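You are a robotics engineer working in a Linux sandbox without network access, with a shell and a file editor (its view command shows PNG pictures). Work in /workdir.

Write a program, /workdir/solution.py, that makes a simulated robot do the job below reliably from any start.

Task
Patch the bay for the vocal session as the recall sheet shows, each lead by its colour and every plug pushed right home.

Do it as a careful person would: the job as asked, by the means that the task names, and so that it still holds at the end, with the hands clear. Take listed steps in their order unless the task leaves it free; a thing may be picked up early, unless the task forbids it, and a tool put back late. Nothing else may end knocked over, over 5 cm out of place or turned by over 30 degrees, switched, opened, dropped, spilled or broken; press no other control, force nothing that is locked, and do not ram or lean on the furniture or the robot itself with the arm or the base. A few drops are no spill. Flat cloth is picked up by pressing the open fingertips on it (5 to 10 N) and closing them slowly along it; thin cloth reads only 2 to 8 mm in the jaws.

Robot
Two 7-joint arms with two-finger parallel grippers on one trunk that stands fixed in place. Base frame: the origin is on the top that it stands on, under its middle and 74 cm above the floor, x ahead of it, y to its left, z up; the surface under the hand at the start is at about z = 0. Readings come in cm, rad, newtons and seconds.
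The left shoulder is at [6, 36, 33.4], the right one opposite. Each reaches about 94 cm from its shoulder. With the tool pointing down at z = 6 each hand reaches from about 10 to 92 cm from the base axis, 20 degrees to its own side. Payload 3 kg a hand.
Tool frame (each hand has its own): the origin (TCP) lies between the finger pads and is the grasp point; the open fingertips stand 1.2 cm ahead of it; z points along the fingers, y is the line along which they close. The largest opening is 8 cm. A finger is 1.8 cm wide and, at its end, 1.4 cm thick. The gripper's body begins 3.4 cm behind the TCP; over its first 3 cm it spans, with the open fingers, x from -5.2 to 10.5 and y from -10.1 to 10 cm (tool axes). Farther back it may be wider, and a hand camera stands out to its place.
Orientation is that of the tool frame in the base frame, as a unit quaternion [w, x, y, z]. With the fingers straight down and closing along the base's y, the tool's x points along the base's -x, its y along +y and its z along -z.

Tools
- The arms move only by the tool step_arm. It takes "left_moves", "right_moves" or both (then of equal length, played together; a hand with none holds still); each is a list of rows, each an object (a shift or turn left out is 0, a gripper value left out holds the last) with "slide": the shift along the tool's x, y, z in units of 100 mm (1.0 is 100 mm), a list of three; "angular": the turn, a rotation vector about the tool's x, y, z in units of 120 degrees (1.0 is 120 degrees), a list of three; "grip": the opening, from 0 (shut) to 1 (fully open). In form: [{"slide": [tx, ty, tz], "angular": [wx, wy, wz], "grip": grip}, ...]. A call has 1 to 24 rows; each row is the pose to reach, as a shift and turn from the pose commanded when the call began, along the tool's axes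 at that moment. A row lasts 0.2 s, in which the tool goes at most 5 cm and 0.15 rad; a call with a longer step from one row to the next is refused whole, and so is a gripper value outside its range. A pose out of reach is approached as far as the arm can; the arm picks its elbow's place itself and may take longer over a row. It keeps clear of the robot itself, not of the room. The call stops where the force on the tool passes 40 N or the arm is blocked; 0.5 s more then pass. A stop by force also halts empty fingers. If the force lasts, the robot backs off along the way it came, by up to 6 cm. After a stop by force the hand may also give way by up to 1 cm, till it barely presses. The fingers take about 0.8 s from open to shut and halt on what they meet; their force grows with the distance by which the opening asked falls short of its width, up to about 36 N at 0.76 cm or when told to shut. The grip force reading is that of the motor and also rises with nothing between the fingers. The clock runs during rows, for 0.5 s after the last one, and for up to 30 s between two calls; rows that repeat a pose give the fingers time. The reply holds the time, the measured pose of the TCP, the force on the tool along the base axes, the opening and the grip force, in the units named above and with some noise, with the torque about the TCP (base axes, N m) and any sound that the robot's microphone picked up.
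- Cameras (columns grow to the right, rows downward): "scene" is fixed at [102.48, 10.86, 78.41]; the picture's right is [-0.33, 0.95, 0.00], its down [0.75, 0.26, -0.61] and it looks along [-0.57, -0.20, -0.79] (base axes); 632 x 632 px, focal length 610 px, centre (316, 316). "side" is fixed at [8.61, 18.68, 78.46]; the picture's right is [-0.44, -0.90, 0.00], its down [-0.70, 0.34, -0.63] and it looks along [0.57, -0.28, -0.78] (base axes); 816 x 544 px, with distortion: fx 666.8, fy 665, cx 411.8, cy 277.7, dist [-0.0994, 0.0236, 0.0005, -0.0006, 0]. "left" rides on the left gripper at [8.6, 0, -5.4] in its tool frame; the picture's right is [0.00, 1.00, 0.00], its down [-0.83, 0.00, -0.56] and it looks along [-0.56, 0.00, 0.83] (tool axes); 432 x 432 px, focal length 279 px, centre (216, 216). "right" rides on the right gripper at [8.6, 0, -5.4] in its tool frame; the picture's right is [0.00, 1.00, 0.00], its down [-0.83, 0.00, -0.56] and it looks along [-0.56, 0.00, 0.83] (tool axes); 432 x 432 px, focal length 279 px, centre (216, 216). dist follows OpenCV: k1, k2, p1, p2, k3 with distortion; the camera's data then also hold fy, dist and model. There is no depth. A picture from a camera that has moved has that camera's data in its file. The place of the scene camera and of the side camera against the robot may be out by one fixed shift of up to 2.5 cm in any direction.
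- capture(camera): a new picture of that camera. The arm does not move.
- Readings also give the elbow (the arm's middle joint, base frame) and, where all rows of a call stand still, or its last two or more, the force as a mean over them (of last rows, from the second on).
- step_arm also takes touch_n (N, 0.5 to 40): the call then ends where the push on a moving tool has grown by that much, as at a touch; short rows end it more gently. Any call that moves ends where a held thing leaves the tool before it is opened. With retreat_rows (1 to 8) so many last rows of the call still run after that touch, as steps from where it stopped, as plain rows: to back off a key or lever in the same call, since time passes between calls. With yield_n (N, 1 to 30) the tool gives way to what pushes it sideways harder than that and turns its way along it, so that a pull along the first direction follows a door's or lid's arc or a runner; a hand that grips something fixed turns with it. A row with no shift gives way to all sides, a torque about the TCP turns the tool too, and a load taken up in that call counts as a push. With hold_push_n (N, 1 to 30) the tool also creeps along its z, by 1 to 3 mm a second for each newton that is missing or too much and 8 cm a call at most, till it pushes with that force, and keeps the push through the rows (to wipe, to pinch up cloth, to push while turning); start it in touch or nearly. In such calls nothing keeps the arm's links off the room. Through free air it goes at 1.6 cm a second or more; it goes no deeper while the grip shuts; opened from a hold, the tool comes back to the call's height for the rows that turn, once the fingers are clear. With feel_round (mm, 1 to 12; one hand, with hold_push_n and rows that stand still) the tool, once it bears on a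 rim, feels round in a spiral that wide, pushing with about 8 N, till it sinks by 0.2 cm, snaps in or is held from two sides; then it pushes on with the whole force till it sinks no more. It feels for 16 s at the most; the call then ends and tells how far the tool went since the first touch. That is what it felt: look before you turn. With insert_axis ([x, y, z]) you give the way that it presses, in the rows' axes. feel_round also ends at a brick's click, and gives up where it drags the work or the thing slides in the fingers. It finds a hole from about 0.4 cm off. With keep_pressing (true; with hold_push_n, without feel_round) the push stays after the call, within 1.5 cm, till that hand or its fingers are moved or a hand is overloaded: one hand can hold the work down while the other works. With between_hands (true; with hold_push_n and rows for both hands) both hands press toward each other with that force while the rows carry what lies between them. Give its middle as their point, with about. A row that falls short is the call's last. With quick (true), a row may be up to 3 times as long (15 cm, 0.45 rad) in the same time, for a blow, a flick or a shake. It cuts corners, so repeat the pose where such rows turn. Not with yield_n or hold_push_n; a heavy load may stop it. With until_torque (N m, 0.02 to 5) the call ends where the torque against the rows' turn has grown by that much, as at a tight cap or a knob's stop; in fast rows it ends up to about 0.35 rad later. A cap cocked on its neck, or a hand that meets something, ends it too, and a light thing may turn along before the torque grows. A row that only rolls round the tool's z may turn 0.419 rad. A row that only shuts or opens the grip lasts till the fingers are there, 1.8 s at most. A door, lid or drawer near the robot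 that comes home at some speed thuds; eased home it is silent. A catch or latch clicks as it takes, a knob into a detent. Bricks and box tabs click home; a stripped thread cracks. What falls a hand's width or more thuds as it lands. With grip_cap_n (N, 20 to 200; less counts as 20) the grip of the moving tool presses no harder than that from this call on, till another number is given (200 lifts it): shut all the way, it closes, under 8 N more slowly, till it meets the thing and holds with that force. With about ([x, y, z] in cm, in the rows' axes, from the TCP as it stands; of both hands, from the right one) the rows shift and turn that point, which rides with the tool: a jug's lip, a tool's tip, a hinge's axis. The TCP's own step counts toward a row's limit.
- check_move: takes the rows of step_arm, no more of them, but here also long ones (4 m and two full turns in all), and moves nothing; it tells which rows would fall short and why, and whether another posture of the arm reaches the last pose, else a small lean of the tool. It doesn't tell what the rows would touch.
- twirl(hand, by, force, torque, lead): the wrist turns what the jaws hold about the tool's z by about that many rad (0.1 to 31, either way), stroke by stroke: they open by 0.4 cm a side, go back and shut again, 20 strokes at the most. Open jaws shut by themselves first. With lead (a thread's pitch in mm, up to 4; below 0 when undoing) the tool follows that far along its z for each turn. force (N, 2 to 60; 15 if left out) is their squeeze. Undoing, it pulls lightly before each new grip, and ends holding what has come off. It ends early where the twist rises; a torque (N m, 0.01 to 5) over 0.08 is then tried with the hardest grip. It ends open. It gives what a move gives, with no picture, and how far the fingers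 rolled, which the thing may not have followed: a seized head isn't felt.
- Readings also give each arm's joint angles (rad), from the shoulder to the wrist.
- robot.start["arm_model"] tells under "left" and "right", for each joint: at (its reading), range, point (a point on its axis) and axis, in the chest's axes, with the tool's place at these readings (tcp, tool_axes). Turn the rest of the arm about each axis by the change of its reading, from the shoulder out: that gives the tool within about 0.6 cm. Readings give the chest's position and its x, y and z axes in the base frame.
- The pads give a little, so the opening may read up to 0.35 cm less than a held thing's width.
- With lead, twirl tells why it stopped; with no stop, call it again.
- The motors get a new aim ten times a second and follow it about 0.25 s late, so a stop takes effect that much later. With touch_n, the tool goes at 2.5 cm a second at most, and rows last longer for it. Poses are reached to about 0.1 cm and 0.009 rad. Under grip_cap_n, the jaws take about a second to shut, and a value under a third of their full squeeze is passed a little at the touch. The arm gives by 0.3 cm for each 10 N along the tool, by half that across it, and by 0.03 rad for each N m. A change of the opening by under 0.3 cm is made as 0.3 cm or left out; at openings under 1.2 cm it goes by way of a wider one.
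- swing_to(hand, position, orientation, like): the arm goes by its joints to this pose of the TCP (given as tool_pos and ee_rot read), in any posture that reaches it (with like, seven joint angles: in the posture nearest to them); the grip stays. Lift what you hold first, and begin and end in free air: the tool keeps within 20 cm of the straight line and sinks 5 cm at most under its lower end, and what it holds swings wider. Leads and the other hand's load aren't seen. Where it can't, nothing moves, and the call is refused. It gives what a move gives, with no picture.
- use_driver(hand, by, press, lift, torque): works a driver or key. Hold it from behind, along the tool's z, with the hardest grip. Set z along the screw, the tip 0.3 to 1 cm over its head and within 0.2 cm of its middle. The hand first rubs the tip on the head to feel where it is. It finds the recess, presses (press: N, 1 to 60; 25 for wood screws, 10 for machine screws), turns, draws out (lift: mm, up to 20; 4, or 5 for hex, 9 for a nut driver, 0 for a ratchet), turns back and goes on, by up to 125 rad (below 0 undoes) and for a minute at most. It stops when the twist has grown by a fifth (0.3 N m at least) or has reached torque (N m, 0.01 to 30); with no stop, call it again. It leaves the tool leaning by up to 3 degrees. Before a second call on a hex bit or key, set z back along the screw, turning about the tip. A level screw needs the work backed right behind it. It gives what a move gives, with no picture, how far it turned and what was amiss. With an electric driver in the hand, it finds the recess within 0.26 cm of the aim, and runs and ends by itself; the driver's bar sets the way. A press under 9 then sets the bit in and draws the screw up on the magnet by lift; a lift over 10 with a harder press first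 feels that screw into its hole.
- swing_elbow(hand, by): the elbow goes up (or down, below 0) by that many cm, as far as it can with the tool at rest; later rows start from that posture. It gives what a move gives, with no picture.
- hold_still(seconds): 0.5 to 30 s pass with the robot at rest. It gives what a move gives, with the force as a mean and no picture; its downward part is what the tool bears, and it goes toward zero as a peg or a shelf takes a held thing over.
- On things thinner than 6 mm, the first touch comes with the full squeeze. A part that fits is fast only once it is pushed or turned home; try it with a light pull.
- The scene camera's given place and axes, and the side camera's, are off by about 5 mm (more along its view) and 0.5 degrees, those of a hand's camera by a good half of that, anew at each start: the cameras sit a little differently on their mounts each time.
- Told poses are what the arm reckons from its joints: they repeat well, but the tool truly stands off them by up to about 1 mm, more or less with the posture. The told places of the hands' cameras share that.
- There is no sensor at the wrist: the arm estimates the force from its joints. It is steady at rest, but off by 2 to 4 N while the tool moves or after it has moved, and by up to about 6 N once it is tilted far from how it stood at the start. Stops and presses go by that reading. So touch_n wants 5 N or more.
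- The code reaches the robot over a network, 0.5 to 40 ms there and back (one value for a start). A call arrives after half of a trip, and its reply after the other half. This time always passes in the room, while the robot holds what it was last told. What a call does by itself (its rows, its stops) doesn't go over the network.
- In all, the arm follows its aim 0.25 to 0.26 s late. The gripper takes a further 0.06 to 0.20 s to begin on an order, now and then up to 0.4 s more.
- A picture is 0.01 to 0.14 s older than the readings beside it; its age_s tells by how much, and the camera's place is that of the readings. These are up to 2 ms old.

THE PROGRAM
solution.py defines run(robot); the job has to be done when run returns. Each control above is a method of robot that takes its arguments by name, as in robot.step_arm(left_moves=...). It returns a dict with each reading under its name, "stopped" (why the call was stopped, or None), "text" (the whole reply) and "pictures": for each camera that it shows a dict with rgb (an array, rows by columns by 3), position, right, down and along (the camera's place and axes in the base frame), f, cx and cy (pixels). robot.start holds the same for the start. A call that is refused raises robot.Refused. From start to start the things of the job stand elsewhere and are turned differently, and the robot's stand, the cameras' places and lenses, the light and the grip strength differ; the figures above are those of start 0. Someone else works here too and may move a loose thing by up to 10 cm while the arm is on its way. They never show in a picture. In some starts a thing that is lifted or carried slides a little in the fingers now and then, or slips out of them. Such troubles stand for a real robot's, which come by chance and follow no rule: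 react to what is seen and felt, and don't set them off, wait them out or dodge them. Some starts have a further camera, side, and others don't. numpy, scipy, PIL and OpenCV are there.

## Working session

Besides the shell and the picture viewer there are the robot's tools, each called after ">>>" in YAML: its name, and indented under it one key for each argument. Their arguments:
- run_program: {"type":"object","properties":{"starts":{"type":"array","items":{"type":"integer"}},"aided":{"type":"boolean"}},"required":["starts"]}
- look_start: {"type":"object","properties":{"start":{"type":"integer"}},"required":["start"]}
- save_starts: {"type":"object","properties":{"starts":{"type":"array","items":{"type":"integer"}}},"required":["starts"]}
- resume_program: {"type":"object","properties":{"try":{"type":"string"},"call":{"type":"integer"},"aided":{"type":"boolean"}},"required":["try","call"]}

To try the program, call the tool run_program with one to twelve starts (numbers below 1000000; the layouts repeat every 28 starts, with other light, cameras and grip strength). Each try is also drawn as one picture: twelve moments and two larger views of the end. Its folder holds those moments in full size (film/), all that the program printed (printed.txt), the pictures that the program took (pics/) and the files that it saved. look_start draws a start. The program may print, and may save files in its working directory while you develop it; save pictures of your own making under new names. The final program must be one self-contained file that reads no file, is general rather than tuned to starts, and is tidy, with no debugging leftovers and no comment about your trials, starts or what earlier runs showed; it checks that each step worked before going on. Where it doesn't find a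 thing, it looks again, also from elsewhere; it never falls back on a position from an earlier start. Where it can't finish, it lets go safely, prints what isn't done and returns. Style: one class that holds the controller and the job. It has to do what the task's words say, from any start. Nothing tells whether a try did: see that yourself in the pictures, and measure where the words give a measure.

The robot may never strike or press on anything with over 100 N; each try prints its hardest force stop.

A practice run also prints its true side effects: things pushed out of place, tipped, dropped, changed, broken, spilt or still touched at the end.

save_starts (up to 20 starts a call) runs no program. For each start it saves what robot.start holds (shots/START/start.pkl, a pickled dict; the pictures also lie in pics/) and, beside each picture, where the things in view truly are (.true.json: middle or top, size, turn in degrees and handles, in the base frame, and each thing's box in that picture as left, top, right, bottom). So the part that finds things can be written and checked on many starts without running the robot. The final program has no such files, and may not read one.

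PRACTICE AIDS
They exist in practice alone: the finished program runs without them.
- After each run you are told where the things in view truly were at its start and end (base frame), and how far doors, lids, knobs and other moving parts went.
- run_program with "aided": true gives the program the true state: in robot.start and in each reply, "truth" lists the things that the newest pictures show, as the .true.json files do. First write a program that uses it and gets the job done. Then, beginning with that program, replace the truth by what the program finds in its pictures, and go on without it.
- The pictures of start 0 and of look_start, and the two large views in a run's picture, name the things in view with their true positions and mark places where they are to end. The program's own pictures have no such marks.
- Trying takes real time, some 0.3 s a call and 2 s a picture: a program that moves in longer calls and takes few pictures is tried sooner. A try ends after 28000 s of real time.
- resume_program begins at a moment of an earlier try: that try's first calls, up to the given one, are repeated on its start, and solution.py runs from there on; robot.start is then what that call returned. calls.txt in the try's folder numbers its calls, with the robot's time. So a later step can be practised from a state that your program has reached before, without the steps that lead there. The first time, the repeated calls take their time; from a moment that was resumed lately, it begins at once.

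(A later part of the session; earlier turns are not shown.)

```bash
cd /workdir/dev; cat src/50_hands.py
```

```text
    # ---------------------------------------------------------------- handling plugs

    def holds_plug(self, hand):
        return 0.95 < self.opening(hand) < 1.6

    def check_hold(self, hand):
        if not self.holds_plug(hand):
            raise RuntimeError("no plug is in the fingers")

    def reach(self, colour, grasp):
        """Puts the open fingers round a plug and tells where it is in the tool frame."""
        def tool_for(plug, back):
            return frame(plug[0] + back * grasp.back, -plug[1], grasp.side) @ grasp.hold

        hand = grasp.hand
        self.set_fingers(hand, 2.6)
        self.travel(hand, grasp.angles)
        self.move_freely(hand, tool_for(grasp.plug, 3), pace=1.5)
        seated = any(np.allclose(grasp.plug, self.seated_plug(socket)) for socket in self.proud)
        plug = grasp.plug if seated else self.confirm(colour, hand, grasp.plug, grasp.side)
        self.set_fingers(hand, grasp.opening)
        self.move(hand, *(tool_for(plug, back) for back in (2.5, 0.6, 0.35, 0.2, 0.1, 0, 0)), pace=1, touch_n=18)
        return moved(inv(self.tool(hand)), plug)

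    def pick(self, colour, grasp):
        """Takes a plug by its barrel and tells how it sits in the tool frame."""
        held = self.reach(colour, grasp) * [1, 0, 1]
        if norm(transform(grasp.hold, held[0])) > 0.6:
            raise RuntimeError("the fingers met something on the way to the plug")
        self.set_fingers(grasp.hand, 0)
        self.check_hold(grasp.hand)
        self.loose[colour] = []
        return np.array([held[0], unit(held[1])])

    def lift(self, grasp, height, ahead):
        """Lifts a plug this high over the bay's top and at least this far ahead of its middle line."""
        hand = grasp.hand
        _, y, z = transform(inv(self.bay), self.aim[hand][:3, 3])
        if self.over_bay(grasp.plug):
            way = [4 * Z, (max(height, 19) - z) * Z]
        else:
            way = [5 * Z + 1.5 * self.direction(0) * (y < 9), (height - z) * Z]
        way.append(way[-1] + max(ahead - y, 0) * self.direction(0))
        self.move_freely(hand, *(self.shifted(hand, by) for by in way), pace=2)
        self.check_hold(hand)

    def lift_for(self, colour, grasp, socket=None):
        """How high and how far ahead to lift a plug; a free lead has to come clear of the bay altogether."""
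        if self.out(colour) == 2:
            return (31, 22) if self.over_bay(grasp.plug) else (7.5, 14)
        return (7.5, 12) if socket is None else (9, 7) if socket[0] == FRONT else (18.5, -9)

    def stand_up(self, hand, goal):
        """Rolls the wrist toward a posture on the spot, so that the lead hangs clear of the others."""
        angles, arm = self.joints(hand), self.arms[hand]
        roll = np.clip((goal - angles)[[4, 6]] @ [np.cos(goal[5]), 1], -np.pi, np.pi)
        angles[6] = np.clip(angles[6] + roll, arm.low[6] + 0.15, arm.high[6] - 0.15)
        tool = self.forward(hand, angles[None])[0]
        angles, cost = self.postures(hand, pose(max(0, 19 - tool[0, 2, 3]) * Z) @ tool, angles)
        self.swing(hand, angles[np.isfinite(cost)])

    def carry(self, colour, hand, held, socket):
        """Brings the held plug over a socket; tells how it sits then, and how it is to go in."""
        seat = self.choose_seat(colour, hand, held, socket, self.joints(hand))
        if not np.isfinite(seat.cost):
            raise RuntimeError("the plug cannot be set in as it is held")
        if self.out(colour) == 2:
            self.stand_up(hand, seat.angles)
        self.glide(hand, seat.angles)
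        held = self.held_plug(hand, held)
        seated = self.seat_pose(hand, held, socket, seat.heading)
        self.move_freely(hand, *(pose(by) @ seated for by in self.lead_in(colour, socket, seat.heading)), pace=1.5)
        return self.held_plug(hand, held), seat

    def push(self, hand, force, feel):
        """Feels round for the socket and pushes down."""
        self.move(hand, *[self.aim[hand]] * 4, hold_push_n=force, feel_round=feel,
                  insert_axis=(-self.aim[hand][2, :3]).tolist())
        self.check_hold(hand)

    def snapped(self):
        return self.sounds.rfind("snap") > self.sounds.rfind("pop")

    def standing_out(self, hand, held, socket):
        """How far the held plug stands out of the socket, if its shaft is in it."""
        pads = [1, 2] @ moved(self.tool(hand), held)
        return norm(pads - self.socket_place(socket, hand)) - 2

    def insert(self, hand, held, socket, seat):
        """Feels the plug into the socket and pushes it home.

        The camera hardly sees a plug lean toward or away from it, so after a miss the hand
        tries again farther forward and back.
        """
        for forward in (0, 0.5, 1, -0.5, 1.5, -1, 0.25, 2, -1.5):
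            aside = pose(-forward * self.direction(seat.heading))
            over, close = (aside @ self.seat_pose(hand, held, socket, seat.heading, SHAFT + gap) for gap in (0.8, 0.15))
            self.move(hand, over, close, pace=0.5, touch_n=15)
            self.push(hand, 11, 3)
            if self.standing_out(hand, held, socket) < SHAFT - 0.65:
                return self.drive_home(hand, held, socket, seat)
            self.move_freely(hand, self.shifted(hand, 1.2 * Z), pace=0.5)
            held = self.held_plug(hand, held)
        raise RuntimeError("the plug did not find its socket")

    def drive_home(self, hand, held, socket, seat):
        """Straightens a plug that has entered its socket, or takes it anew, and pushes till it snaps."""
        staged = seat.staged
        for attempt in itertools.count():
            proud = max(self.standing_out(hand, held, socket), HOME)
            self.proud[socket] = 0 if self.snapped() else proud
            if self.snapped():
                return
            if attempt == 5:
                raise RuntimeError("the plug would not go home")
            if proud < 1.7 and (staged or attempt) or attempt == 3:
                staged = False
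                self.set_fingers(hand, OPEN)
                self.move(hand, self.seat_pose(hand, held_at(STEEP), socket, seat.heading, proud), pace=0.5, touch_n=20)
                self.set_fingers(hand, 0)
                self.check_hold(hand)
                held = moved(inv(self.tool(hand)), self.seated_plug(socket, hand))
            else:
                self.move(hand, self.seat_pose(hand, held, socket, seat.heading, proud), pace=0.3, touch_n=15)
            self.push(hand, 12 if staged else 30 if attempt else 27, 3)

    def release(self, colour, hand):
        """Lets go of a plug in its socket and draws the hand out from among the cables."""
        self.set_fingers(hand, OPEN)
        away = unit(self.aim[hand][:3, 0] * [1, 1, 0])
        backward = self.out(colour) or transform(inv(self.bay), self.aim[hand][:3, 3])[1] > 0
        way = [(7, 4), (7, 12)] if backward else [(2, 4), (5, 11), (5, 20)]
        for share in (1, 0.75, 0.5):
            tools = np.array([self.shifted(hand, share * back * away + up * Z) for back, up in way])
            if np.isfinite(self.postures(hand, tools, self.joints(hand))[1]).all():
                break
        if self.move(hand, *tools, pace=1.5):
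            self.back_off(hand)

    def relay(self, colour, grasp):
        """Lays a lead where a hand can take it for the bay."""
        hand = grasp.hand
        held = self.pick(colour, grasp)
        self.lift(grasp, *self.lift_for(colour, grasp))
        lying = grasp.spot @ grasp.hold
        angles = self.postures(hand, lying[None])[0]
        self.glide(hand, self.postures(hand, (pose(11 * Z) @ lying)[None], angles)[0][0])
        self.move_freely(hand, pose(4 * Z) @ lying, pace=2)
        self.move(hand, pose(0.2 * Z) @ lying, touch_n=15)
        self.set_fingers(hand, OPEN)
        self.move_freely(hand, self.shifted(hand, 12 * Z), pace=2)
        self.loose[colour] = [moved(lying, held)]

    def make_room(self, colour, wanted):
        """Pushes aside what lies against a plug, by spreading the fingers at its shaft or its cable."""
        options = [grasp for hand, plug, along in itertools.product(self.bay_for, self.loose[colour], (3, -3))
                   for grasp in self.grasps(hand, plug, pose([0.12, 0, along]) @ grip(90), 1.3)]
        if not options:
            raise RuntimeError(f"no hand can take a {colour} plug")
        for grasp in options:
            grasp.cost += self.random.uniform(0, 2) + (3 if wanted and wanted.plug is not grasp.plug else 0)
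        grasp = cheapest(options)
        self.reach(colour, grasp)
        self.set_fingers(grasp.hand, 6)
        self.move_freely(grasp.hand, self.shifted(grasp.hand, 12 * Z), pace=2)
        self.survey([other for other in self.patch if self.loose[other]])

    def back_off(self, hand):
        """Takes an empty hand gently up into free air; the fingers open wider on the way, to free a cable."""
        self.move(hand, self.shifted(hand, -3 * self.aim[hand][:3, 2] + 2 * Z), pace=0.5, touch_n=20)
        away = unit(-self.aim[hand][:3, 2] * [1, 1, 0])
        for way in (unit(Z + 0.4 * away), Z, unit(Z - 0.5 * away), unit(Z + 2 * away)):
            rise = np.clip(26 - self.aim[hand][2, 3], 4, 20)
            if not self.move(hand, self.shifted(hand, rise * way), opening=4, pace=0.5, touch_n=20):
                return

    def set_down(self, hand):
        """Lowers a held plug to the table in front of the bay."""
        _, y, z = transform(inv(self.bay), self.aim[hand][:3, 3])
        up, ahead = max(18 - z, 0) * Z * (y < 6), max(12 - y, 0) * self.direction(0)
        if not self.move(hand, self.shifted(hand, up), self.shifted(hand, up + ahead), pace=0.5, touch_n=20):
            tools = np.array([self.shifted(hand, -down * Z) for down in range(40)])
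            self.move(hand, tools[max(np.argmax(self.hand_gap(tools, OPEN) < 2.5) - 1, 0)], pace=0.5, touch_n=12)

    def recover(self):
        """Sets down a loose plug that is held, lets go and takes the working hand back into free air."""
        for hand in set(HANDS) - self.parked:
            self.aim[hand] = self.tool(hand)
            place = self.aim[hand][:3, 3]
            if self.holds_plug(hand) and all(norm(middle(self.seated_plug(socket)) - place) > 2.5
                                             for socket in self.proud):
                self.set_down(hand)
            self.set_fingers(hand, max(self.opening(hand), OPEN))
            self.back_off(hand)
```

```bash
cd /workdir/dev; R=/workdir/runs/019_start26; awk '/#99 /,/#135 /' $R/log.txt | cut -c1-240 | head -70
```

```text
 * #99 st l (56.54,-18.04,8.35) F3 w1.30 sank (-0.02,0.01,-0.73) | t165 [0.1, 1.0, 0.8, 1.7, 0.2, 0.1, -1.4]
   #100 st l (56.54,-18.04,8.35) F3 w1.30   | t166 [0.1, 1.0, 0.8, 1.7, 0.2, 0.1, -1.4]
 * #101 st l (56.60,-18.08,7.22) F4 w1.30 sank (0.04,-0.04,-1.15) heard=snap | t172 [0.1, 1.1, 0.8, 1.7, 0.2, 0.1, -1.4]
   #102 st l (56.60,-18.08,7.21) F4 w2.00   | t173 [0.1, 1.1, 0.8, 1.7, 0.2, 0.1, -1.4]
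   #103 st l (56.49,-11.05,19.13) F3 w2.00   | t176 [-0.2, 0.8, 1.0, 2.0, 0.3, 0.2, -1.3]
> advance red #103 v22
   #104 sw l (39.00,0.02,10.47) F1 w2.00   | t178 [0.5, 0.2, 0.3, 2.5, 1.0, 0.3, -0.7]
   #105 st l (39.00,0.01,10.44) F2 w8.00   | t180 [0.5, 0.2, 0.3, 2.5, 1.0, 0.3, -0.7]
   view v22 left
   #108 sw l (45.12,-1.97,10.41) F1 w8.00   | t183 [0.4, 0.5, 0.3, 2.0, 0.2, 0.9, -1.2]
   view v23 left
   search (red,(v22,v23),[40.5,-5.8,0.69],9,2.19) -> (([[40.91,-7.11,0.67],[-0.34,0.94,0.0]],0.83),([[37.14,-8.47,0.7],[-0.34,0.94,-0.01]],0.81),([[39.4,-5.27,3.2],[-0.3,0.95,0.0]],0.45))
< find ([[40.88,-7.07,0.69],[-0.34,0.94,0.0]],[[37.13,-8.43,0.69],[-0.34,0.94,0.0]]) TRUE 40.9,-6.8,0.7/90 37.1,-8.1,0.7/90
   choose_seat (red,left,[[1.02,0.0,2.19],[-0.69,0.0,-0.72]],(1,0),[0.88,0.3,-0.01,2.38,2.43,0.4,0.42]) -> S(h0 c0)
   choose_seat (red,right,[[1.02,0.0,2.19],[-0.69,0.0,-0.72]],(1,0),[0.72,0.46,0.28,2.13,-0.77,1.27,-0.4]) -> S(h-15 c5)
   choose_seat (red,left,[[1.18,0.0,2.0],[-0.78,0.0,-0.63]],(1,0),[0.93,0.31,-0.02,2.34,2.26,0.26,0.62]) -> S(h0 c1)
   choose_seat (red,right,[[1.18,0.0,2.0],[-0.78,0.0,-0.63]],(1,0),[0.64,0.4,0.31,2.2,-0.74,1.14,-0.44]) -> S(h-30 cinf)
   choose_grasp (red,([[40.88,-7.07,0.69],[-0.34,0.94,0.0]]),(1,0)) -> G(l s44 c3/0 at[40.9,-7.1,0.7] side[0.0,0.0,1.0])
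   choose_seat (red,left,[[1.02,0.0,2.19],[-0.69,0.0,-0.72]],(0,1),[0.25,0.86,0.37,1.55,0.27,0.56,-1.33]) -> S(h-30 c40 staged)
   choose_seat (red,left,[[1.02,0.0,2.19],[-0.69,0.0,-0.72]],(0,1),[0.68,0.72,-0.02,1.92,-0.03,-0.06,-0.29]) -> S(h-30 c39 staged)
   choose_grasp (red,([[67.85,-14.11,3.01],[-0.0,-0.29,0.96]]),(0,1)) -> G(l s44 c40/0 at[67.9,-14.1,3.0] side[0.0,1.0,0.3])
   choose_seat (red,left,[[1.02,0.0,2.19],[-0.69,0.0,-0.72]],(0,1),[0.88,0.3,-0.01,2.38,2.43,0.4,0.42]) -> S(h-110 cinf)
   choose_seat (red,right,[[1.02,0.0,2.19],[-0.69,0.0,-0.72]],(0,1),[0.72,0.46,0.28,2.13,-0.77,1.27,-0.4]) -> S(h-110 cinf)
   choose_seat (red,left,[[1.18,0.0,2.0],[-0.78,0.0,-0.63]],(0,1),[0.93,0.31,-0.02,2.34,2.26,0.26,0.62]) -> S(h-110 cinf)
   choose_seat (red,right,[[1.18,0.0,2.0],[-0.78,0.0,-0.63]],(0,1),[0.64,0.4,0.31,2.2,-0.74,1.14,-0.44]) -> S(h-110 cinf)
   choose_seat (red,left,[[1.35,0.0,1.7],[-0.87,0.0,-0.5]],(0,1),[0.75,0.34,0.23,2.32,1.86,0.06,1.02]) -> S(h-110 cinf)
   choose_seat (red,right,[[1.35,0.0,1.7],[-0.87,0.0,-0.5]],(0,1),[0.55,0.34,0.34,2.28,-0.69,0.97,-0.5]) -> S(h-110 cinf)
   choose_seat (red,left,[[1.48,0.0,1.33],[-0.94,0.0,-0.34]],(0,1),[1.51,0.38,-0.53,2.39,1.28,0.26,1.73]) -> S(h-110 cinf)
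   choose_seat (red,right,[[1.48,0.0,1.33],[-0.94,0.0,-0.34]],(0,1),[0.47,0.29,0.36,2.36,-0.6,0.78,-0.6]) -> S(h-110 cinf)
   choose_grasp (red,([[40.88,-7.07,0.69],[-0.34,0.94,0.0]]),(0,1)) -> None
   choose_seat (red,left,[[1.02,0.0,2.19],[-0.69,0.0,-0.72]],(1,0),[1.09,0.28,-0.14,2.42,2.55,0.4,0.39]) -> S(h0 c0)
   choose_seat (red,right,[[1.02,0.0,2.19],[-0.69,0.0,-0.72]],(1,0),[0.7,0.4,0.34,2.24,-0.75,1.26,-0.35]) -> S(h-15 c5)
   choose_seat (red,left,[[1.18,0.0,2.0],[-0.78,0.0,-0.63]],(1,0),[1.17,0.3,-0.17,2.37,2.39,0.26,0.59]) -> S(h0 c1)
   choose_seat (red,right,[[1.18,0.0,2.0],[-0.78,0.0,-0.63]],(1,0),[0.63,0.34,0.37,2.31,-0.73,1.12,-0.38]) -> S(h-30 cinf)
   choose_grasp (red,([[37.13,-8.43,0.69],[-0.34,0.94,0.0]]),(1,0)) -> G(l s44 c4/0 at[37.1,-8.4,0.7] side[0.0,0.0,1.0])
   choose_seat (red,left,[[1.02,0.0,2.19],[-0.69,0.0,-0.72]],(0,1),[0.16,0.69,0.52,1.94,0.27,0.34,-1.29]) -> S(h-20 c27 staged)
   choose_seat (red,right,[[1.02,0.0,2.19],[-0.69,0.0,-0.72]],(0,1),[-0.17,0.96,0.99,1.71,-1.11,1.46,-3.48]) -> S(h-30 c28 staged)
   choose_grasp (red,([[57.85,-14.1,3.01],[-0.0,-0.29,0.96]]),(0,1)) -> G(l s44 c27/0 at[57.9,-14.1,3.0] side[0.0,1.0,0.3])
   choose_seat (red,left,[[1.02,0.0,2.19],[-0.69,0.0,-0.72]],(0,1),[1.09,0.28,-0.14,2.42,2.55,0.4,0.39]) -> S(h-110 cinf)
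   choose_seat (red,right,[[1.02,0.0,2.19],[-0.69,0.0,-0.72]],(0,1),[0.7,0.4,0.34,2.24,-0.75,1.26,-0.35]) -> S(h-110 cinf)
   choose_seat (red,left,[[1.18,0.0,2.0],[-0.78,0.0,-0.63]],(0,1),[1.17,0.3,-0.17,2.37,2.39,0.26,0.59]) -> S(h-110 cinf)
   choose_seat (red,right,[[1.18,0.0,2.0],[-0.78,0.0,-0.63]],(0,1),[0.63,0.34,0.37,2.31,-0.73,1.12,-0.38]) -> S(h-110 cinf)
   choose_seat (red,left,[[1.35,0.0,1.7],[-0.87,0.0,-0.5]],(0,1),[0.94,0.33,0.12,2.33,2.03,0.05,0.95]) -> S(h-110 cinf)
   choose_seat (red,right,[[1.35,0.0,1.7],[-0.87,0.0,-0.5]],(0,1),[0.54,0.27,0.4,2.39,-0.68,0.94,-0.45]) -> S(h-110 cinf)
   choose_seat (red,left,[[1.48,0.0,1.33],[-0.94,0.0,-0.34]],(0,1),[1.58,0.35,-0.5,2.42,1.3,0.2,1.78]) -> S(h-110 cinf)
   choose_seat (red,right,[[1.48,0.0,1.33],[-0.94,0.0,-0.34]],(0,1),[0.45,0.21,0.41,2.48,-0.59,0.74,-0.56]) -> S(h-110 cinf)
   choose_grasp (red,([[37.13,-8.43,0.69],[-0.34,0.94,0.0]]),(0,1)) -> None
   choose_grasp (red,([[40.88,-7.07,0.69],[-0.34,0.94,0.0]])) -> G(l s90 c0/0 at[40.9,-7.1,0.7] side[0.0,0.0,1.0])
   choose_seat (red,left,[[1.02,0.0,2.19],[-0.69,0.0,-0.72]],(1,0),[0.42,0.42,0.41,2.25,1.78,0.4,0.64]) -> S(h0 c0)
   choose_seat (red,right,[[1.02,0.0,2.19],[-0.69,0.0,-0.72]],(1,0),[0.66,0.5,0.21,2.04,-0.59,1.35,-0.33]) -> S(h-15 c5)
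   choose_seat (red,left,[[1.18,0.0,2.0],[-0.78,0.0,-0.63]],(1,0),[0.54,0.41,0.33,2.24,1.6,0.32,0.86]) -> S(h0 c1)
   choose_seat (red,right,[[1.18,0.0,2.0],[-0.78,0.0,-0.63]],(1,0),[0.59,0.44,0.24,2.12,-0.57,1.21,-0.35]) -> S(h-30 cinf)
   choose_grasp (red,([[42.5,-10.99,0.7],[0.0,1.0,0.0]]),(1,0)) -> G(l s44 c5/3 at[42.5,-11.0,0.7] side[0.0,0.0,1.0])
   choose_seat (red,left,[[1.02,0.0,2.19],[-0.69,0.0,-0.72]],(0,1),[0.25,0.86,0.37,1.55,0.27,0.56,-1.33]) -> S(h-30 c40 staged)
   choose_seat (red,left,[[1.02,0.0,2.19],[-0.69,0.0,-0.72]],(0,1),[0.68,0.72,-0.02,1.92,-0.03,-0.06,-0.29]) -> S(h-30 c39 staged)
   choose_grasp (red,([[67.85,-14.11,3.01],[-0.0,-0.29,0.96]]),(0,1)) -> G(l s44 c40/0 at[67.9,-14.1,3.0] side[0.0,1.0,0.3])
   choose_seat (red,left,[[1.02,0.0,2.19],[-0.69,0.0,-0.72]],(0,1),[0.42,0.42,0.41,2.25,1.78,0.4,0.64]) -> S(h-110 cinf)
   choose_seat (red,right,[[1.02,0.0,2.19],[-0.69,0.0,-0.72]],(0,1),[0.66,0.5,0.21,2.04,-0.59,1.35,-0.33]) -> S(h-110 cinf)
   choose_seat (red,left,[[1.18,0.0,2.0],[-0.78,0.0,-0.63]],(0,1),[0.54,0.41,0.33,2.24,1.6,0.32,0.86]) -> S(h-110 cinf)
   choose_seat (red,right,[[1.18,0.0,2.0],[-0.78,0.0,-0.63]],(0,1),[0.59,0.44,0.24,2.12,-0.57,1.21,-0.35]) -> S(h-110 cinf)
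   choose_seat (red,left,[[1.35,0.0,1.7],[-0.87,0.0,-0.5]],(0,1),[0.85,0.39,0.05,2.25,1.32,0.31,1.22]) -> S(h-110 cinf)
   choose_seat (red,right,[[1.35,0.0,1.7],[-0.87,0.0,-0.5]],(0,1),[0.51,0.36,0.27,2.23,-0.54,1.03,-0.39]) -> S(h-110 cinf)
   choose_seat (red,left,[[1.48,0.0,1.33],[-0.94,0.0,-0.34]],(0,1),[1.37,0.45,-0.47,2.23,1.11,0.44,1.53]) -> S(h-110 cinf)
   choose_seat (red,right,[[1.48,0.0,1.33],[-0.94,0.0,-0.34]],(0,1),[0.43,0.29,0.3,2.33,-0.48,0.83,-0.47]) -> S(h-110 cinf)
   choose_grasp (red,([[42.5,-10.99,0.7],[0.0,1.0,0.0]]),(0,1)) -> None
   choose_grasp (red,([[37.13,-8.43,0.69],[-0.34,0.94,0.0]])) -> G(l s90 c0/0 at[37.1,-8.4,0.7] side[0.0,0.0,1.0])
   choose_seat (red,left,[[1.02,0.0,2.19],[-0.69,0.0,-0.72]],(1,0),[0.41,0.21,0.48,2.58,1.79,0.56,0.49]) -> S(h0 c0)
   choose_seat (red,right,[[1.02,0.0,2.19],[-0.69,0.0,-0.72]],(1,0),[0.75,0.48,0.3,2.09,-0.31,1.41,-0.06]) -> S(h-15 c5)
   choose_grasp (red,([[29.01,-5.98,0.7],[0.26,0.97,0.0]]),(1,0)) -> G(l s44 c2/0 at[29.0,-6.0,0.7] side[0.0,0.0,1.0])
   choose_seat (red,left,[[1.02,0.0,2.19],[-0.69,0.0,-0.72]],(0,1),[0.16,0.69,0.52,1.94,0.27,0.34,-1.29]) -> S(h-20 c27 staged)
```

```bash
cd /workdir/dev; cat src/90_tail.py; cat src/10_motion.py
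```

```text
    # ---------------------------------------------------------------- the job

    def prepare(self):
        for hand in HANDS:
            self.move_freely(hand, self.shifted(hand, max(0, 40 - self.aim[hand][2, 3]) * Z), opening=8)
        for hand in HANDS:
            self.park(hand)
        for name in sorted(set(self.grey) - set(HANDS)):
            self.call("capture", camera=name)
            self.bay = self.spot_bay([self.as_view(name, self.readings["pictures"][name])])
            if self.bay is not None:
                break
        self.sheet = self.bay @ pose([0, -6, -BAY_HEIGHT]) @ turn(Z, 180) @ turn(X, SHEET_SLOPE)
        self.calibrate("left")
        self.read_sheet()
        self.calibrate("right")

    def locate(self, colour):
        """Finds a lead's loose plugs: where they should be, else on the table, else on the bay."""
        def as_noted():
            places = [middle(plug) for plug in self.loose[colour]]
            return places and self.find(colour, places[0], 9, places[0][2] + 1.5)

        def at_bay(x, y, z):
            return self.find(colour, transform(self.bay, np.array([x, y, z])), 12, 10)

        x = np.mean([SOCKETS[socket][0] for socket in self.patch[colour]])
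        if not (as_noted() or at_bay(x, 7, -1)):
            self.survey([colour])
            return as_noted() or at_bay(9, 1, 1) or at_bay(-9, 1, 1)
        return self.loose[colour]

    def reseat(self, colour, socket):
        """Pushes home a plug that stands out of its socket; failing that, it counts as jammed."""
        self.jammed.add(socket)
        grasp = self.choose_grasp(colour, [self.seated_plug(socket)], slants=(STEEP, 42))
        if grasp is None:
            raise RuntimeError("no hand can push its plug home")
        held = self.pick(colour, grasp)
        self.push(grasp.hand, 30, 3)
        self.drive_home(grasp.hand, held, socket, SimpleNamespace(heading=self.heading(grasp.side), staged=False))
        self.jammed.remove(socket)
        self.release(colour, grasp.hand)

    def plug_in(self, colour, grasp):
        """Takes a plug, which may be in its socket already, and puts it home."""
        held = self.pick(colour, grasp)
        self.proud.pop(grasp.socket, None)
        self.lift(grasp, *self.lift_for(colour, grasp, grasp.socket))
        held, seat = self.carry(colour, grasp.hand, held, grasp.socket)
        self.insert(grasp.hand, held, grasp.socket, seat)
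        self.release(colour, grasp.hand)

    def replug(self, colour, socket):
        """Draws a plug out and high up and sets it in anew, so that its lead falls differently."""
        self.jammed.discard(socket)
        grasp = self.choose_grasp(colour, [self.seated_plug(socket)], socket)
        if grasp is None:
            raise RuntimeError("no hand can draw its plug out")
        self.plug_in(colour, grasp)

    def advance(self, colour):
        """Takes the next step that a lead needs."""
        rear, front = self.patch[colour]
        for socket in (front, rear):
            if self.proud.get(socket):
                return self.replug(colour, socket) if socket in self.jammed else self.reseat(colour, socket)
        if self.out(colour) == 2:
            return self.begin_lead(colour)
        return self.finish_lead(colour, *((rear, front) if front in self.proud else (front, rear)))

    def begin_lead(self, colour):
        """Plugs in a lead's first plug, or first makes that easier; after setbacks it tries each way in turn."""
        plugs, setbacks = self.locate(colour), self.setbacks[colour] % 4
        if not plugs:
            raise RuntimeError(f"the {colour} lead was not found")
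        ways = {self.plug_in: setbacks < 2 and cheapest(self.choose_first(colour, plug, plugs) for plug in plugs)}
        if not ways[self.plug_in] or ways[self.plug_in].cost > 12:
            ways[self.relay] = setbacks < 3 and self.choose_relay(colour, plugs)
            ways[self.make_room] = self.choose_with_room(colour, plugs)
        costs = {way: grasp.cost + (way != self.plug_in) * (8 + 20 * self.detours[colour, way])
                 for way, grasp in ways.items() if grasp}
        way = min(costs, key=costs.get, default=self.make_room)
        self.detours[colour, way] += 1
        way(colour, ways.get(way))

    def finish_lead(self, colour, socket, other):
        """Plugs in a lead's second plug; if that cannot be taken, it moves it or the first."""
        plugs, setbacks = self.locate(colour), self.setbacks[colour] % 4
        grasp = setbacks < 2 and self.choose_grasp(colour, plugs, socket)
        if grasp:
            return self.plug_in(colour, grasp)
        grasp = setbacks < 3 and self.choose_relay(colour, plugs)
        self.detours[colour, socket] += 1
        if grasp and self.detours[colour, socket] % 3:
            return self.relay(colour, grasp)
        return self.replug(colour, other)

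    def unfinished(self):
        """The leads still to do; short spans come first, so that the longer ones arch over them."""
        def span(colour):
            (_, rear), (_, front) = self.patch[colour]
            return abs(rear - front), rear

        return [colour for colour in sorted(self.patch, key=span)
                if any(self.proud.get(socket) != 0 for socket in self.patch[colour])]

    def attempt(self, step, *arguments):
        """Takes a step and tells whether it worked; if not, it lets go and backs off."""
        try:
            step(*arguments)
            return True
        except (RuntimeError, LookupError) as trouble:
            print(f"Setback: {trouble}")
            self.recover()
            return False

    def patch_leads(self):
        """Works on each lead until it is home; one that gives trouble waits till the others are done."""
        steps = dict.fromkeys(self.patch, 0)
        while self.unfinished():
            colour = min(self.unfinished(), key=lambda colour: steps[colour] // 6)
            if steps[colour] == STEPS:
                return
            steps[colour] += 1
            self.sounds = ""
            worked = self.attempt(self.advance, colour)
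            self.setbacks[colour] = 0 if worked else self.setbacks[colour] + 1
            if not worked or "pop" in self.sounds or not self.unfinished():
                self.attempt(self.inspect)

    def work(self):
        if any(self.attempt(self.prepare) for _ in range(3)):
            self.attempt(self.survey, list(self.patch))
            self.patch_leads()
        for hand in HANDS:
            self.attempt(self.park, hand)
        if not self.patch:
            print("Not done: the bay or its recall sheet could not be made out.")
        elif self.unfinished():
            print("Not done: these leads are not home:", ", ".join(self.unfinished()))
        else:
            print("Done: the bay is patched as the recall sheet shows.")


def run(robot):
    PatchJob(robot).work()
    # ---------------------------------------------------------------- kinematics

    def arm_model(self, hand):
        model = self.robot.start["arm_model"][hand]
        chest = pose(self.readings["chest position"], np.transpose(self.readings["chest axes"]))
        low, high = np.transpose(model["range"])
        return SimpleNamespace(at=np.array(model["at"]), low=low, high=high,
                               points=transform(chest, np.array(model["point"])),
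                               axes=unit(np.array(model["axis"]) @ chest[:3, :3].T),
                               tool=chest @ pose(model["tcp"], np.transpose(model["tool_axes"])))

    def forward(self, hand, angles):
        """Tool poses, joint places and joint axes for rows of joint angles."""
        arm = self.arms[hand]
        link = np.tile(np.eye(4), (len(angles), 1, 1))
        step = link.copy()
        places, axes = [], []
        for point, axis, change in zip(arm.points, arm.axes, (angles - arm.at).T):
            places.append(link[:, :3, :3] @ point + link[:, :3, 3])
            axes.append(link[:, :3, :3] @ axis)
            step[:, :3, :3] = Rotation.from_rotvec(change[:, None] * axis).as_matrix()
            step[:, :3, 3] = point - step[:, :3, :3] @ point
            link = link @ step
        return link @ arm.tool, np.stack(places, axis=1), np.stack(axes, axis=1)

    def postures(self, hand, tools, seeds=None):
        """Joint angles for each tool pose and how awkward they are (inf: out of reach)."""
        arm = self.arms[hand]
        centre, half = (arm.low + arm.high) / 2, (arm.high - arm.low) / 2
        angles = np.zeros((len(tools), 7)) + (arm.at if seeds is None else seeds)
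        for k in range(45):
            now, places, axes = self.forward(hand, angles)
            error = np.hstack([(tools - now)[:, :3, 3] / 30, rotation_vector(tools @ inv(now))])
            jacobian = np.concatenate([np.cross(axes, now[:, None, :3, 3] - places) / 30, axes], axis=2)
            used = (angles - centre) / half
            ease = -0.1 * (used + 6 * used ** 5) * (10 <= k < 37)
            wanted = error - np.einsum("nj,nji->ni", ease, jacobian)
            gram = jacobian.transpose(0, 2, 1) @ jacobian + 2e-3 * np.eye(6)
            change = ease + (jacobian @ np.linalg.solve(gram, wanted[..., None]))[..., 0]
            angles += change / np.maximum(abs(change).max(axis=1, keepdims=True) / 0.5, 1)
            if seeds is None and k < 10:
                angles[:, :6] = np.clip(angles, arm.low, arm.high)[:, :6]
                angles[:, 6] = (angles[:, 6] - centre[6] + np.pi) % (2 * np.pi) + centre[6] - np.pi
            else:
                angles = np.clip(angles, arm.low, arm.high)
        margin = (half - abs(angles - centre)).min(axis=1)
        length = norm(arm.points[3] - arm.points[0]) + norm(arm.points[5] - arm.points[3])
        slack = length - norm(places[:, 5] - places[:, 0], axis=1)
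        gap = self.arm_gap(hand, places)
        cost = 3 * (ramp(margin, 0.7, 0) ** 2 + ramp(slack, 7, 0) ** 2 + ramp(gap, 5, 0) ** 2)
        usable = (norm(error, axis=1) < 3e-3) & (margin > 0.08) & (slack > 1.2) & (gap > 0.5)
        return angles, np.where(usable, cost, np.inf)

    # ---------------------------------------------------------------- clearances

    def room_gap(self, points, bay_box=BAY_BOX):
        """Distance of points from the table, the bay, the sheet and the rest of the room."""
        gaps = [points[..., 2]] + [box_gap(points, box) for box in ROOM_BOXES]
        for place, box in ((self.bay, bay_box), (self.sheet, SHEET_BOX)):
            if place is not None:
                gaps.append(box_gap(transform(inv(place), points), box))
        return np.min(gaps, axis=0)

    def hand_gap(self, tools, opening, bay_box=BAY_BOX):
        points = np.concatenate([box_points(box, 3) for box in hand_boxes(opening)])
        return self.room_gap(transform(tools, points), bay_box).min(axis=1)

    def arm_gap(self, hand, places):
        """Clearance of an arm's links from the room and from where the other arm parks."""
        ends = places[:, [2, 3, 5, 6]]
        links = np.concatenate([ends[:, :-1] + t * np.diff(ends, axis=1) for t in np.linspace(0, 1, 6)], axis=1)
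        other = box_gap(links * [1, -1 if hand == "left" else 1, 1], PARK_BOX)
        return np.minimum(self.room_gap(links), other).min(axis=1) - 7

    def crowding(self, tools, opening, own):
        """How much the hand at each pose presses on plugs other than its own, and on their cables."""
        plugs = [self.seated_plug(socket) for socket in self.proud] + sum(self.loose.values(), [])
        along, radius, weight = PLUG_BALLS
        cost = np.zeros(len(tools))
        for plug in plugs:
            if norm(middle(plug) - middle(own)) > 1.2:
                balls = transform(inv(tools), plug[0] + along[:, None] * plug[1])
                gaps = np.min([box_gap(balls, box) for box in hand_boxes(opening)], axis=0) - radius
                cost += ramp(gaps, 0.5, -0.5) ** 2 @ weight
        return cost

    # ---------------------------------------------------------------- motion

    def call(self, control, **arguments):
        """Uses a control of the robot and tells why it stopped early, if it did."""
        try:
            reply = getattr(self.robot, control)(**arguments)
        except self.robot.Refused as refusal:
            raise LookupError(f"{control} was refused: {refusal}") from None
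        self.readings.update(reply)
        self.sounds += str(reply.get("heard") or "")
        return reply["stopped"]

    def tool(self, hand):
        w, x, y, z = self.readings[hand + "_ee_rot"]
        return pose(self.readings[hand + "_tool_pos"], Rotation.from_quat([x, y, z, w]).as_matrix())

    def joints(self, hand):
        return np.array(self.readings[hand + "_joint angles"])

    def opening(self, hand):
        return self.readings[hand + "_gripper_width"]

    def move(self, hand, *goals, opening=None, pace=3.5, **options):
        """Moves the tool straight through the goals and tells why it stopped early, if it did."""
        path, last = [], self.aim[hand]
        for goal in goals:
            change = inv(last) @ goal
            spin = rotation_vector(change)
            steps = 1 + int(max(norm(change[:3, 3]) / pace, norm(spin) / min(pace / 12, 0.14)))
            path += [last @ pose(t * change[:3, 3], Rotation.from_rotvec(t * spin).as_matrix())
                     for t in np.arange(1, steps + 1) / steps]
            last = goal
        self.parked.discard(hand)
        for first in range(0, len(path), 24):
            part = np.array(path[first:first + 24])
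            rows = [{"slide": (change[:3, 3] / 10).tolist(),
                     "angular": (np.degrees(rotation_vector(change)) / 120).tolist(),
                     **({} if opening is None else {"grip": opening / 8})}
                    for change in inv(self.aim[hand]) @ part]
            stopped = self.call("step_arm", **{hand + "_moves": rows}, **options)
            if not stopped and norm((self.tool(hand) - part[-1])[:3, 3]) > 2:
                stopped = "the arm fell short"
            self.aim[hand] = self.tool(hand) if stopped or "hold_push_n" in options else part[-1]
            if stopped:
                return stopped
        return None

    def move_freely(self, hand, *goals, **options):
        stopped = self.move(hand, *goals, **options)
        if stopped:
            raise RuntimeError(stopped)

    def shifted(self, hand, by):
        return pose(by) @ self.aim[hand]

    def set_fingers(self, hand, opening):
        self.move(hand, self.aim[hand], opening=opening)

    def way_gaps(self, hand, start, end):
        """Clearances along the way from one posture to another, the cables' arches included."""
        tools, places, _ = self.forward(hand, np.linspace(start, end, 16))
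        hand_gap = self.hand_gap(tools, 8, CABLE_BOX if self.proud else BAY_BOX)
        return np.minimum(np.minimum(hand_gap, self.arm_gap(hand, places) + 2), 4)

    def route(self, hand, goal):
        """The postures to swing through so as to reach the goal posture through free air."""
        def free(gaps):
            return (gaps > np.linspace(gaps[0], gaps[-1], len(gaps)) - 1).all()

        start = self.joints(hand)
        if free(self.way_gaps(hand, start, goal)):
            return [goal]
        seeds = start + self.random.random((80, 1)) * (goal - start)
        shifts = self.random.uniform([-15, -5, 0], [10, 20, 30], (80, 3))
        tools = np.array([pose(by) for by in shifts]) @ self.forward(hand, seeds)[0]
        vias, costs = self.postures(hand, tools, seeds)
        costs += abs(vias - start).sum(axis=1) + abs(vias - goal).sum(axis=1)
        for via in vias[np.argsort(costs)[:np.isfinite(costs).sum()]]:
            there = self.way_gaps(hand, start, via)
            if there[-1] > 3 and free(there) and free(self.way_gaps(hand, via, goal)):
                return [via, goal]
        raise LookupError("no free way for the arm")

    def swing(self, hand, postures, splits=2):
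        """Goes by the joints from posture to posture; a leg that is refused is split in two."""
        for angles in postures:
            tool = self.forward(hand, angles[None])[0][0]
            x, y, z, w = Rotation.from_matrix(tool[:3, :3]).as_quat().tolist()
            try:
                stopped = self.call("swing_to", hand=hand, position=tool[:3, 3].tolist(),
                                    orientation=[w, x, y, z], like=angles.tolist())
            except LookupError:
                if not splits:
                    raise
                self.swing(hand, [(self.joints(hand) + angles) / 2, angles], splits - 1)
                continue
            self.parked.discard(hand)
            self.aim[hand] = self.tool(hand) if stopped else frame(tool[:3, 3], tool[:3, 2], tool[:3, 0])
            if stopped:
                raise RuntimeError(stopped)

    def park(self, hand):
        """Takes the hand out of the way, high in front of its own shoulder."""
        if hand not in self.parked:
            tool = frame(PARK_PLACE * [1, 1 if hand == "left" else -1, 1], -Z, -X)
            self.swing(hand, self.route(hand, self.postures(hand, tool[None])[0][0]))
            self.parked.add(hand)

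    def travel(self, hand, goal):
        """Takes an empty hand to a posture, with the other hand out of the way."""
        self.park(HANDS[hand == "left"])
        self.swing(hand, self.route(hand, goal))

    def glide(self, hand, goal):
        """Takes a loaded hand to a posture, with the tool's place close to a straight line."""
        seeds = np.linspace(self.joints(hand), goal, 7)
        tools = self.forward(hand, seeds)[0]
        line = np.linspace(tools[0, :3, 3], tools[-1, :3, 3], len(tools))
        bulge = norm(tools[:, :3, 3] - line, axis=1).max()
        tools[:, :3, 3] = line
        angles, cost = self.postures(hand, tools, seeds)
        stops = [2, 4] if bulge > 6 else [3] if bulge > 2 else []
        self.swing(hand, [angles[stop] for stop in stops if np.isfinite(cost[stop])] + [goal])
```

```bash
cd /workdir/dev; R=/workdir/runs/019_start26; awk '/> advance red #103/,/> advance yellow #263/' $R/log.txt | grep -v "^   choose\|^   view\|^   search\|^   second" | grep -v "^   #.* F[0-9] " | cut -d'|' -f1 | cut -c1-170 | head -70
```

```text
> advance red #103 v22
< find ([[40.88,-7.07,0.69],[-0.34,0.94,0.0]],[[37.13,-8.43,0.69],[-0.34,0.94,0.0]]) TRUE 40.9,-6.8,0.7/90 37.1,-8.1,0.7/90
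< choose_relay G(l s90 c30/0 at[37.1,-8.4,0.7] side[0.0,0.0,1.0]) [[-0.26,-0.97,-0.0],[29.01,-5.98,0.7]]
< choose_with_room G(l s44 c31/0 at[37.1,-8.4,0.7] side[0.0,0.0,1.0]) 
< reach G(l s44 c31/0 at[37.1,-8.4,0.7] side[0.0,0.0,1.0]) (1, 0)
   confirm v24 moved [[0.06,-0.08,-0.0],[-0.0,-0.0,0.0]]
 * #118 st l (36.43,-6.29,1.86) F11 w2.00   
 * #119 st l (36.29,-6.40,1.84) F12 w1.25   
   REFUSED swing_to it found no way there; nothing moved
< held v25 p44(0.79,0.00,2.50) -> p44(0.75,0.03,2.48) TRUE 57.2,-9.5,5.6/8 62.8,-6.9,16.7/1
< held v26 p44(0.75,0.03,2.48) -> p44(0.75,0.02,2.47) TRUE 59.1,-14.1,3.1/28 62.8,-18.8,9.8/1
< carry S(h0 c0)
 * #131 st l (62.79,-17.73,8.34) F2 w1.25 sank (0.04,-0.01,-0.77) 
 * #133 st l (62.76,-17.69,6.46) F4 w1.25 FORCE at 40 N  (-0.03,0.06,-1.88) heard=snap 
> advance red #135 v27
< find ([[59.25,-13.85,2.67],[-0.37,-0.37,0.85]]) TRUE 59.2,-14.0,3.0/31 62.8,-18.9,5.4/0
< reach G(l s44 c26/0 at[59.2,-13.9,2.7] side[-0.1,0.9,0.3]) (0, 1)
   confirm v29 moved [[0.0,0.03,-0.08],[0.02,0.0,0.01]]
< held v30 p44(0.99,-0.00,2.23) -> p44(1.00,0.02,2.25) TRUE 61.4,-18.4,21.5/0 62.8,-18.9,5.4/0
< held v31 p44(1.00,0.02,2.25) -> p44(1.00,0.02,2.26) TRUE 59.7,-23.1,9.8/0 62.9,-18.9,5.4/0
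< carry S(h-20 c17 staged)
 * #161 st l (59.96,-22.41,8.65) F2 w1.30 sank (-0.02,-0.09,-0.72) 
 * #165 st l (59.88,-22.54,7.35) F2 w1.33 sank (0.00,-0.08,-1.25) heard=snap 
> advance purple #167 v32
< find ([[33.08,-17.37,0.69],[0.52,0.85,-0.0]],[[29.48,-15.66,0.69],[0.5,0.86,-0.0]]) TRUE 33.4,-17.0,0.7/90 29.8,-15.3,0.7/90
< choose_relay G(l s90 c17/0 at[29.5,-15.7,0.7] side[-0.1,0.1,1.0]) [[-0.26,-0.97,-0.0],[27.5,-10.98,0.7]]
> relay purple #176 v34
< reach G(l s90 c17/0 at[29.5,-15.7,0.7] side[-0.1,0.1,1.0]) 
   confirm v34 moved [[0.03,0.04,0.0],[0.0,-0.0,0.0]]
> advance purple #191 v35
< find ([[32.72,-10.68,0.69],[0.13,0.99,0.0]],[[27.52,-11.08,0.69],[0.22,0.98,0.0]]) TRUE 32.8,-10.3,0.7/90 27.7,-10.7,0.7/90
< reach G(l s44 c10/0 at[27.5,-11.1,0.7] side[0.0,0.0,1.0]) (1, 1)
   confirm v37 moved [[0.01,-0.01,-0.0],[0.01,-0.0,0.0]]
   REFUSED swing_to it found no way there; nothing moved
< held v38 p44(1.01,-0.00,2.21) -> p45(1.03,-0.02,2.20) TRUE 63.2,-7.6,12.1/19 59.7,-6.9,16.6/1
< held v39 p45(1.03,-0.02,2.20) -> p45(1.03,0.00,2.20) TRUE 62.3,-16.4,6.7/41 59.7,-18.9,9.8/1
< carry S(h0 c4)
 * #218 st l (59.70,-18.09,8.37) F3 w1.28 sank (0.02,0.00,-0.75) 
 * #220 st l (59.66,-18.15,7.18) F2 w1.28 sank (0.00,-0.07,-1.19) heard=snap 
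> advance purple #222 v40
< find ([[63.14,-13.71,3.96],[-0.45,-0.58,0.68]]) TRUE 63.1,-13.9,4.2/47 59.8,-18.9,5.4/0
< reach G(l s44 c13/1 at[63.1,-13.7,4.0] side[-0.3,0.8,0.5]) (0, 3)
   confirm v42 moved [[0.06,0.04,-0.03],[0.0,-0.0,0.0]]
< held v43 p44(0.99,0.00,2.25) -> p44(1.05,0.03,2.31) TRUE 51.0,-18.8,21.5/1 59.7,-18.9,5.4/1
< held v44 p44(1.05,0.03,2.31) -> p44(1.05,0.04,2.32) TRUE 53.5,-23.1,9.8/0 59.7,-18.9,5.4/1
< carry S(h30 c16)
 * #247 st l (53.01,-22.35,8.43) F2 w1.25 sank (0.02,0.01,-0.72) 
 * #249 st l (53.00,-22.33,8.02) F7 w1.25 sank (-0.05,0.04,-0.41) 
 * #253 st l (53.14,-22.49,7.42) F2 w1.28 sank (-0.01,0.06,-0.87) heard=snap 
 * #255 st l (50.69,-18.20,27.40) F3 w1.97  heard=pop, pop 
 * #256 sw l (60.68,3.99,28.01) F3 w2.00  heard=thud, thud, thud 
   seating (red,(0,1),v45) -> (0.20,0.56)
   seating (red,(1,0),v45) -> (0.12,0.52)
   seating (orange,(0,4),v45) -> (1.88,0.06)
   seating (orange,(1,6),v45) -> (-0.40,0.00)
   seating (yellow,(0,2),v45) -> (-0.40,0.00)
   seating (yellow,(1,2),v45) -> (-0.40,0.00)
   seating (green,(0,0),v45) -> (2.56,0.07)
   seating (green,(1,3),v45) -> (-0.40,0.00)
   seating (purple,(0,3),v45) -> (0.04,0.61)
   seating (purple,(1,1),v45) -> (-0.00,0.79)
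   seating (white,(0,7),v45) -> (-0.24,0.22)
   seating (white,(1,5),v45) -> (-0.00,0.13)
   seating (red,(0,1),v46) -> (0.24,0.50)
   seating (red,(1,0),v46) -> (0.12,0.65)
   seating (orange,(0,4),v46) -> (-0.40,0.00)
   seating (orange,(1,6),v46) -> (2.04,0.01)
   seating (yellow,(0,2),v46) -> (-0.40,0.00)
   seating (yellow,(1,2),v46) -> (-0.40,0.00)
   seating (green,(0,0),v46) -> (-0.40,0.00)
```

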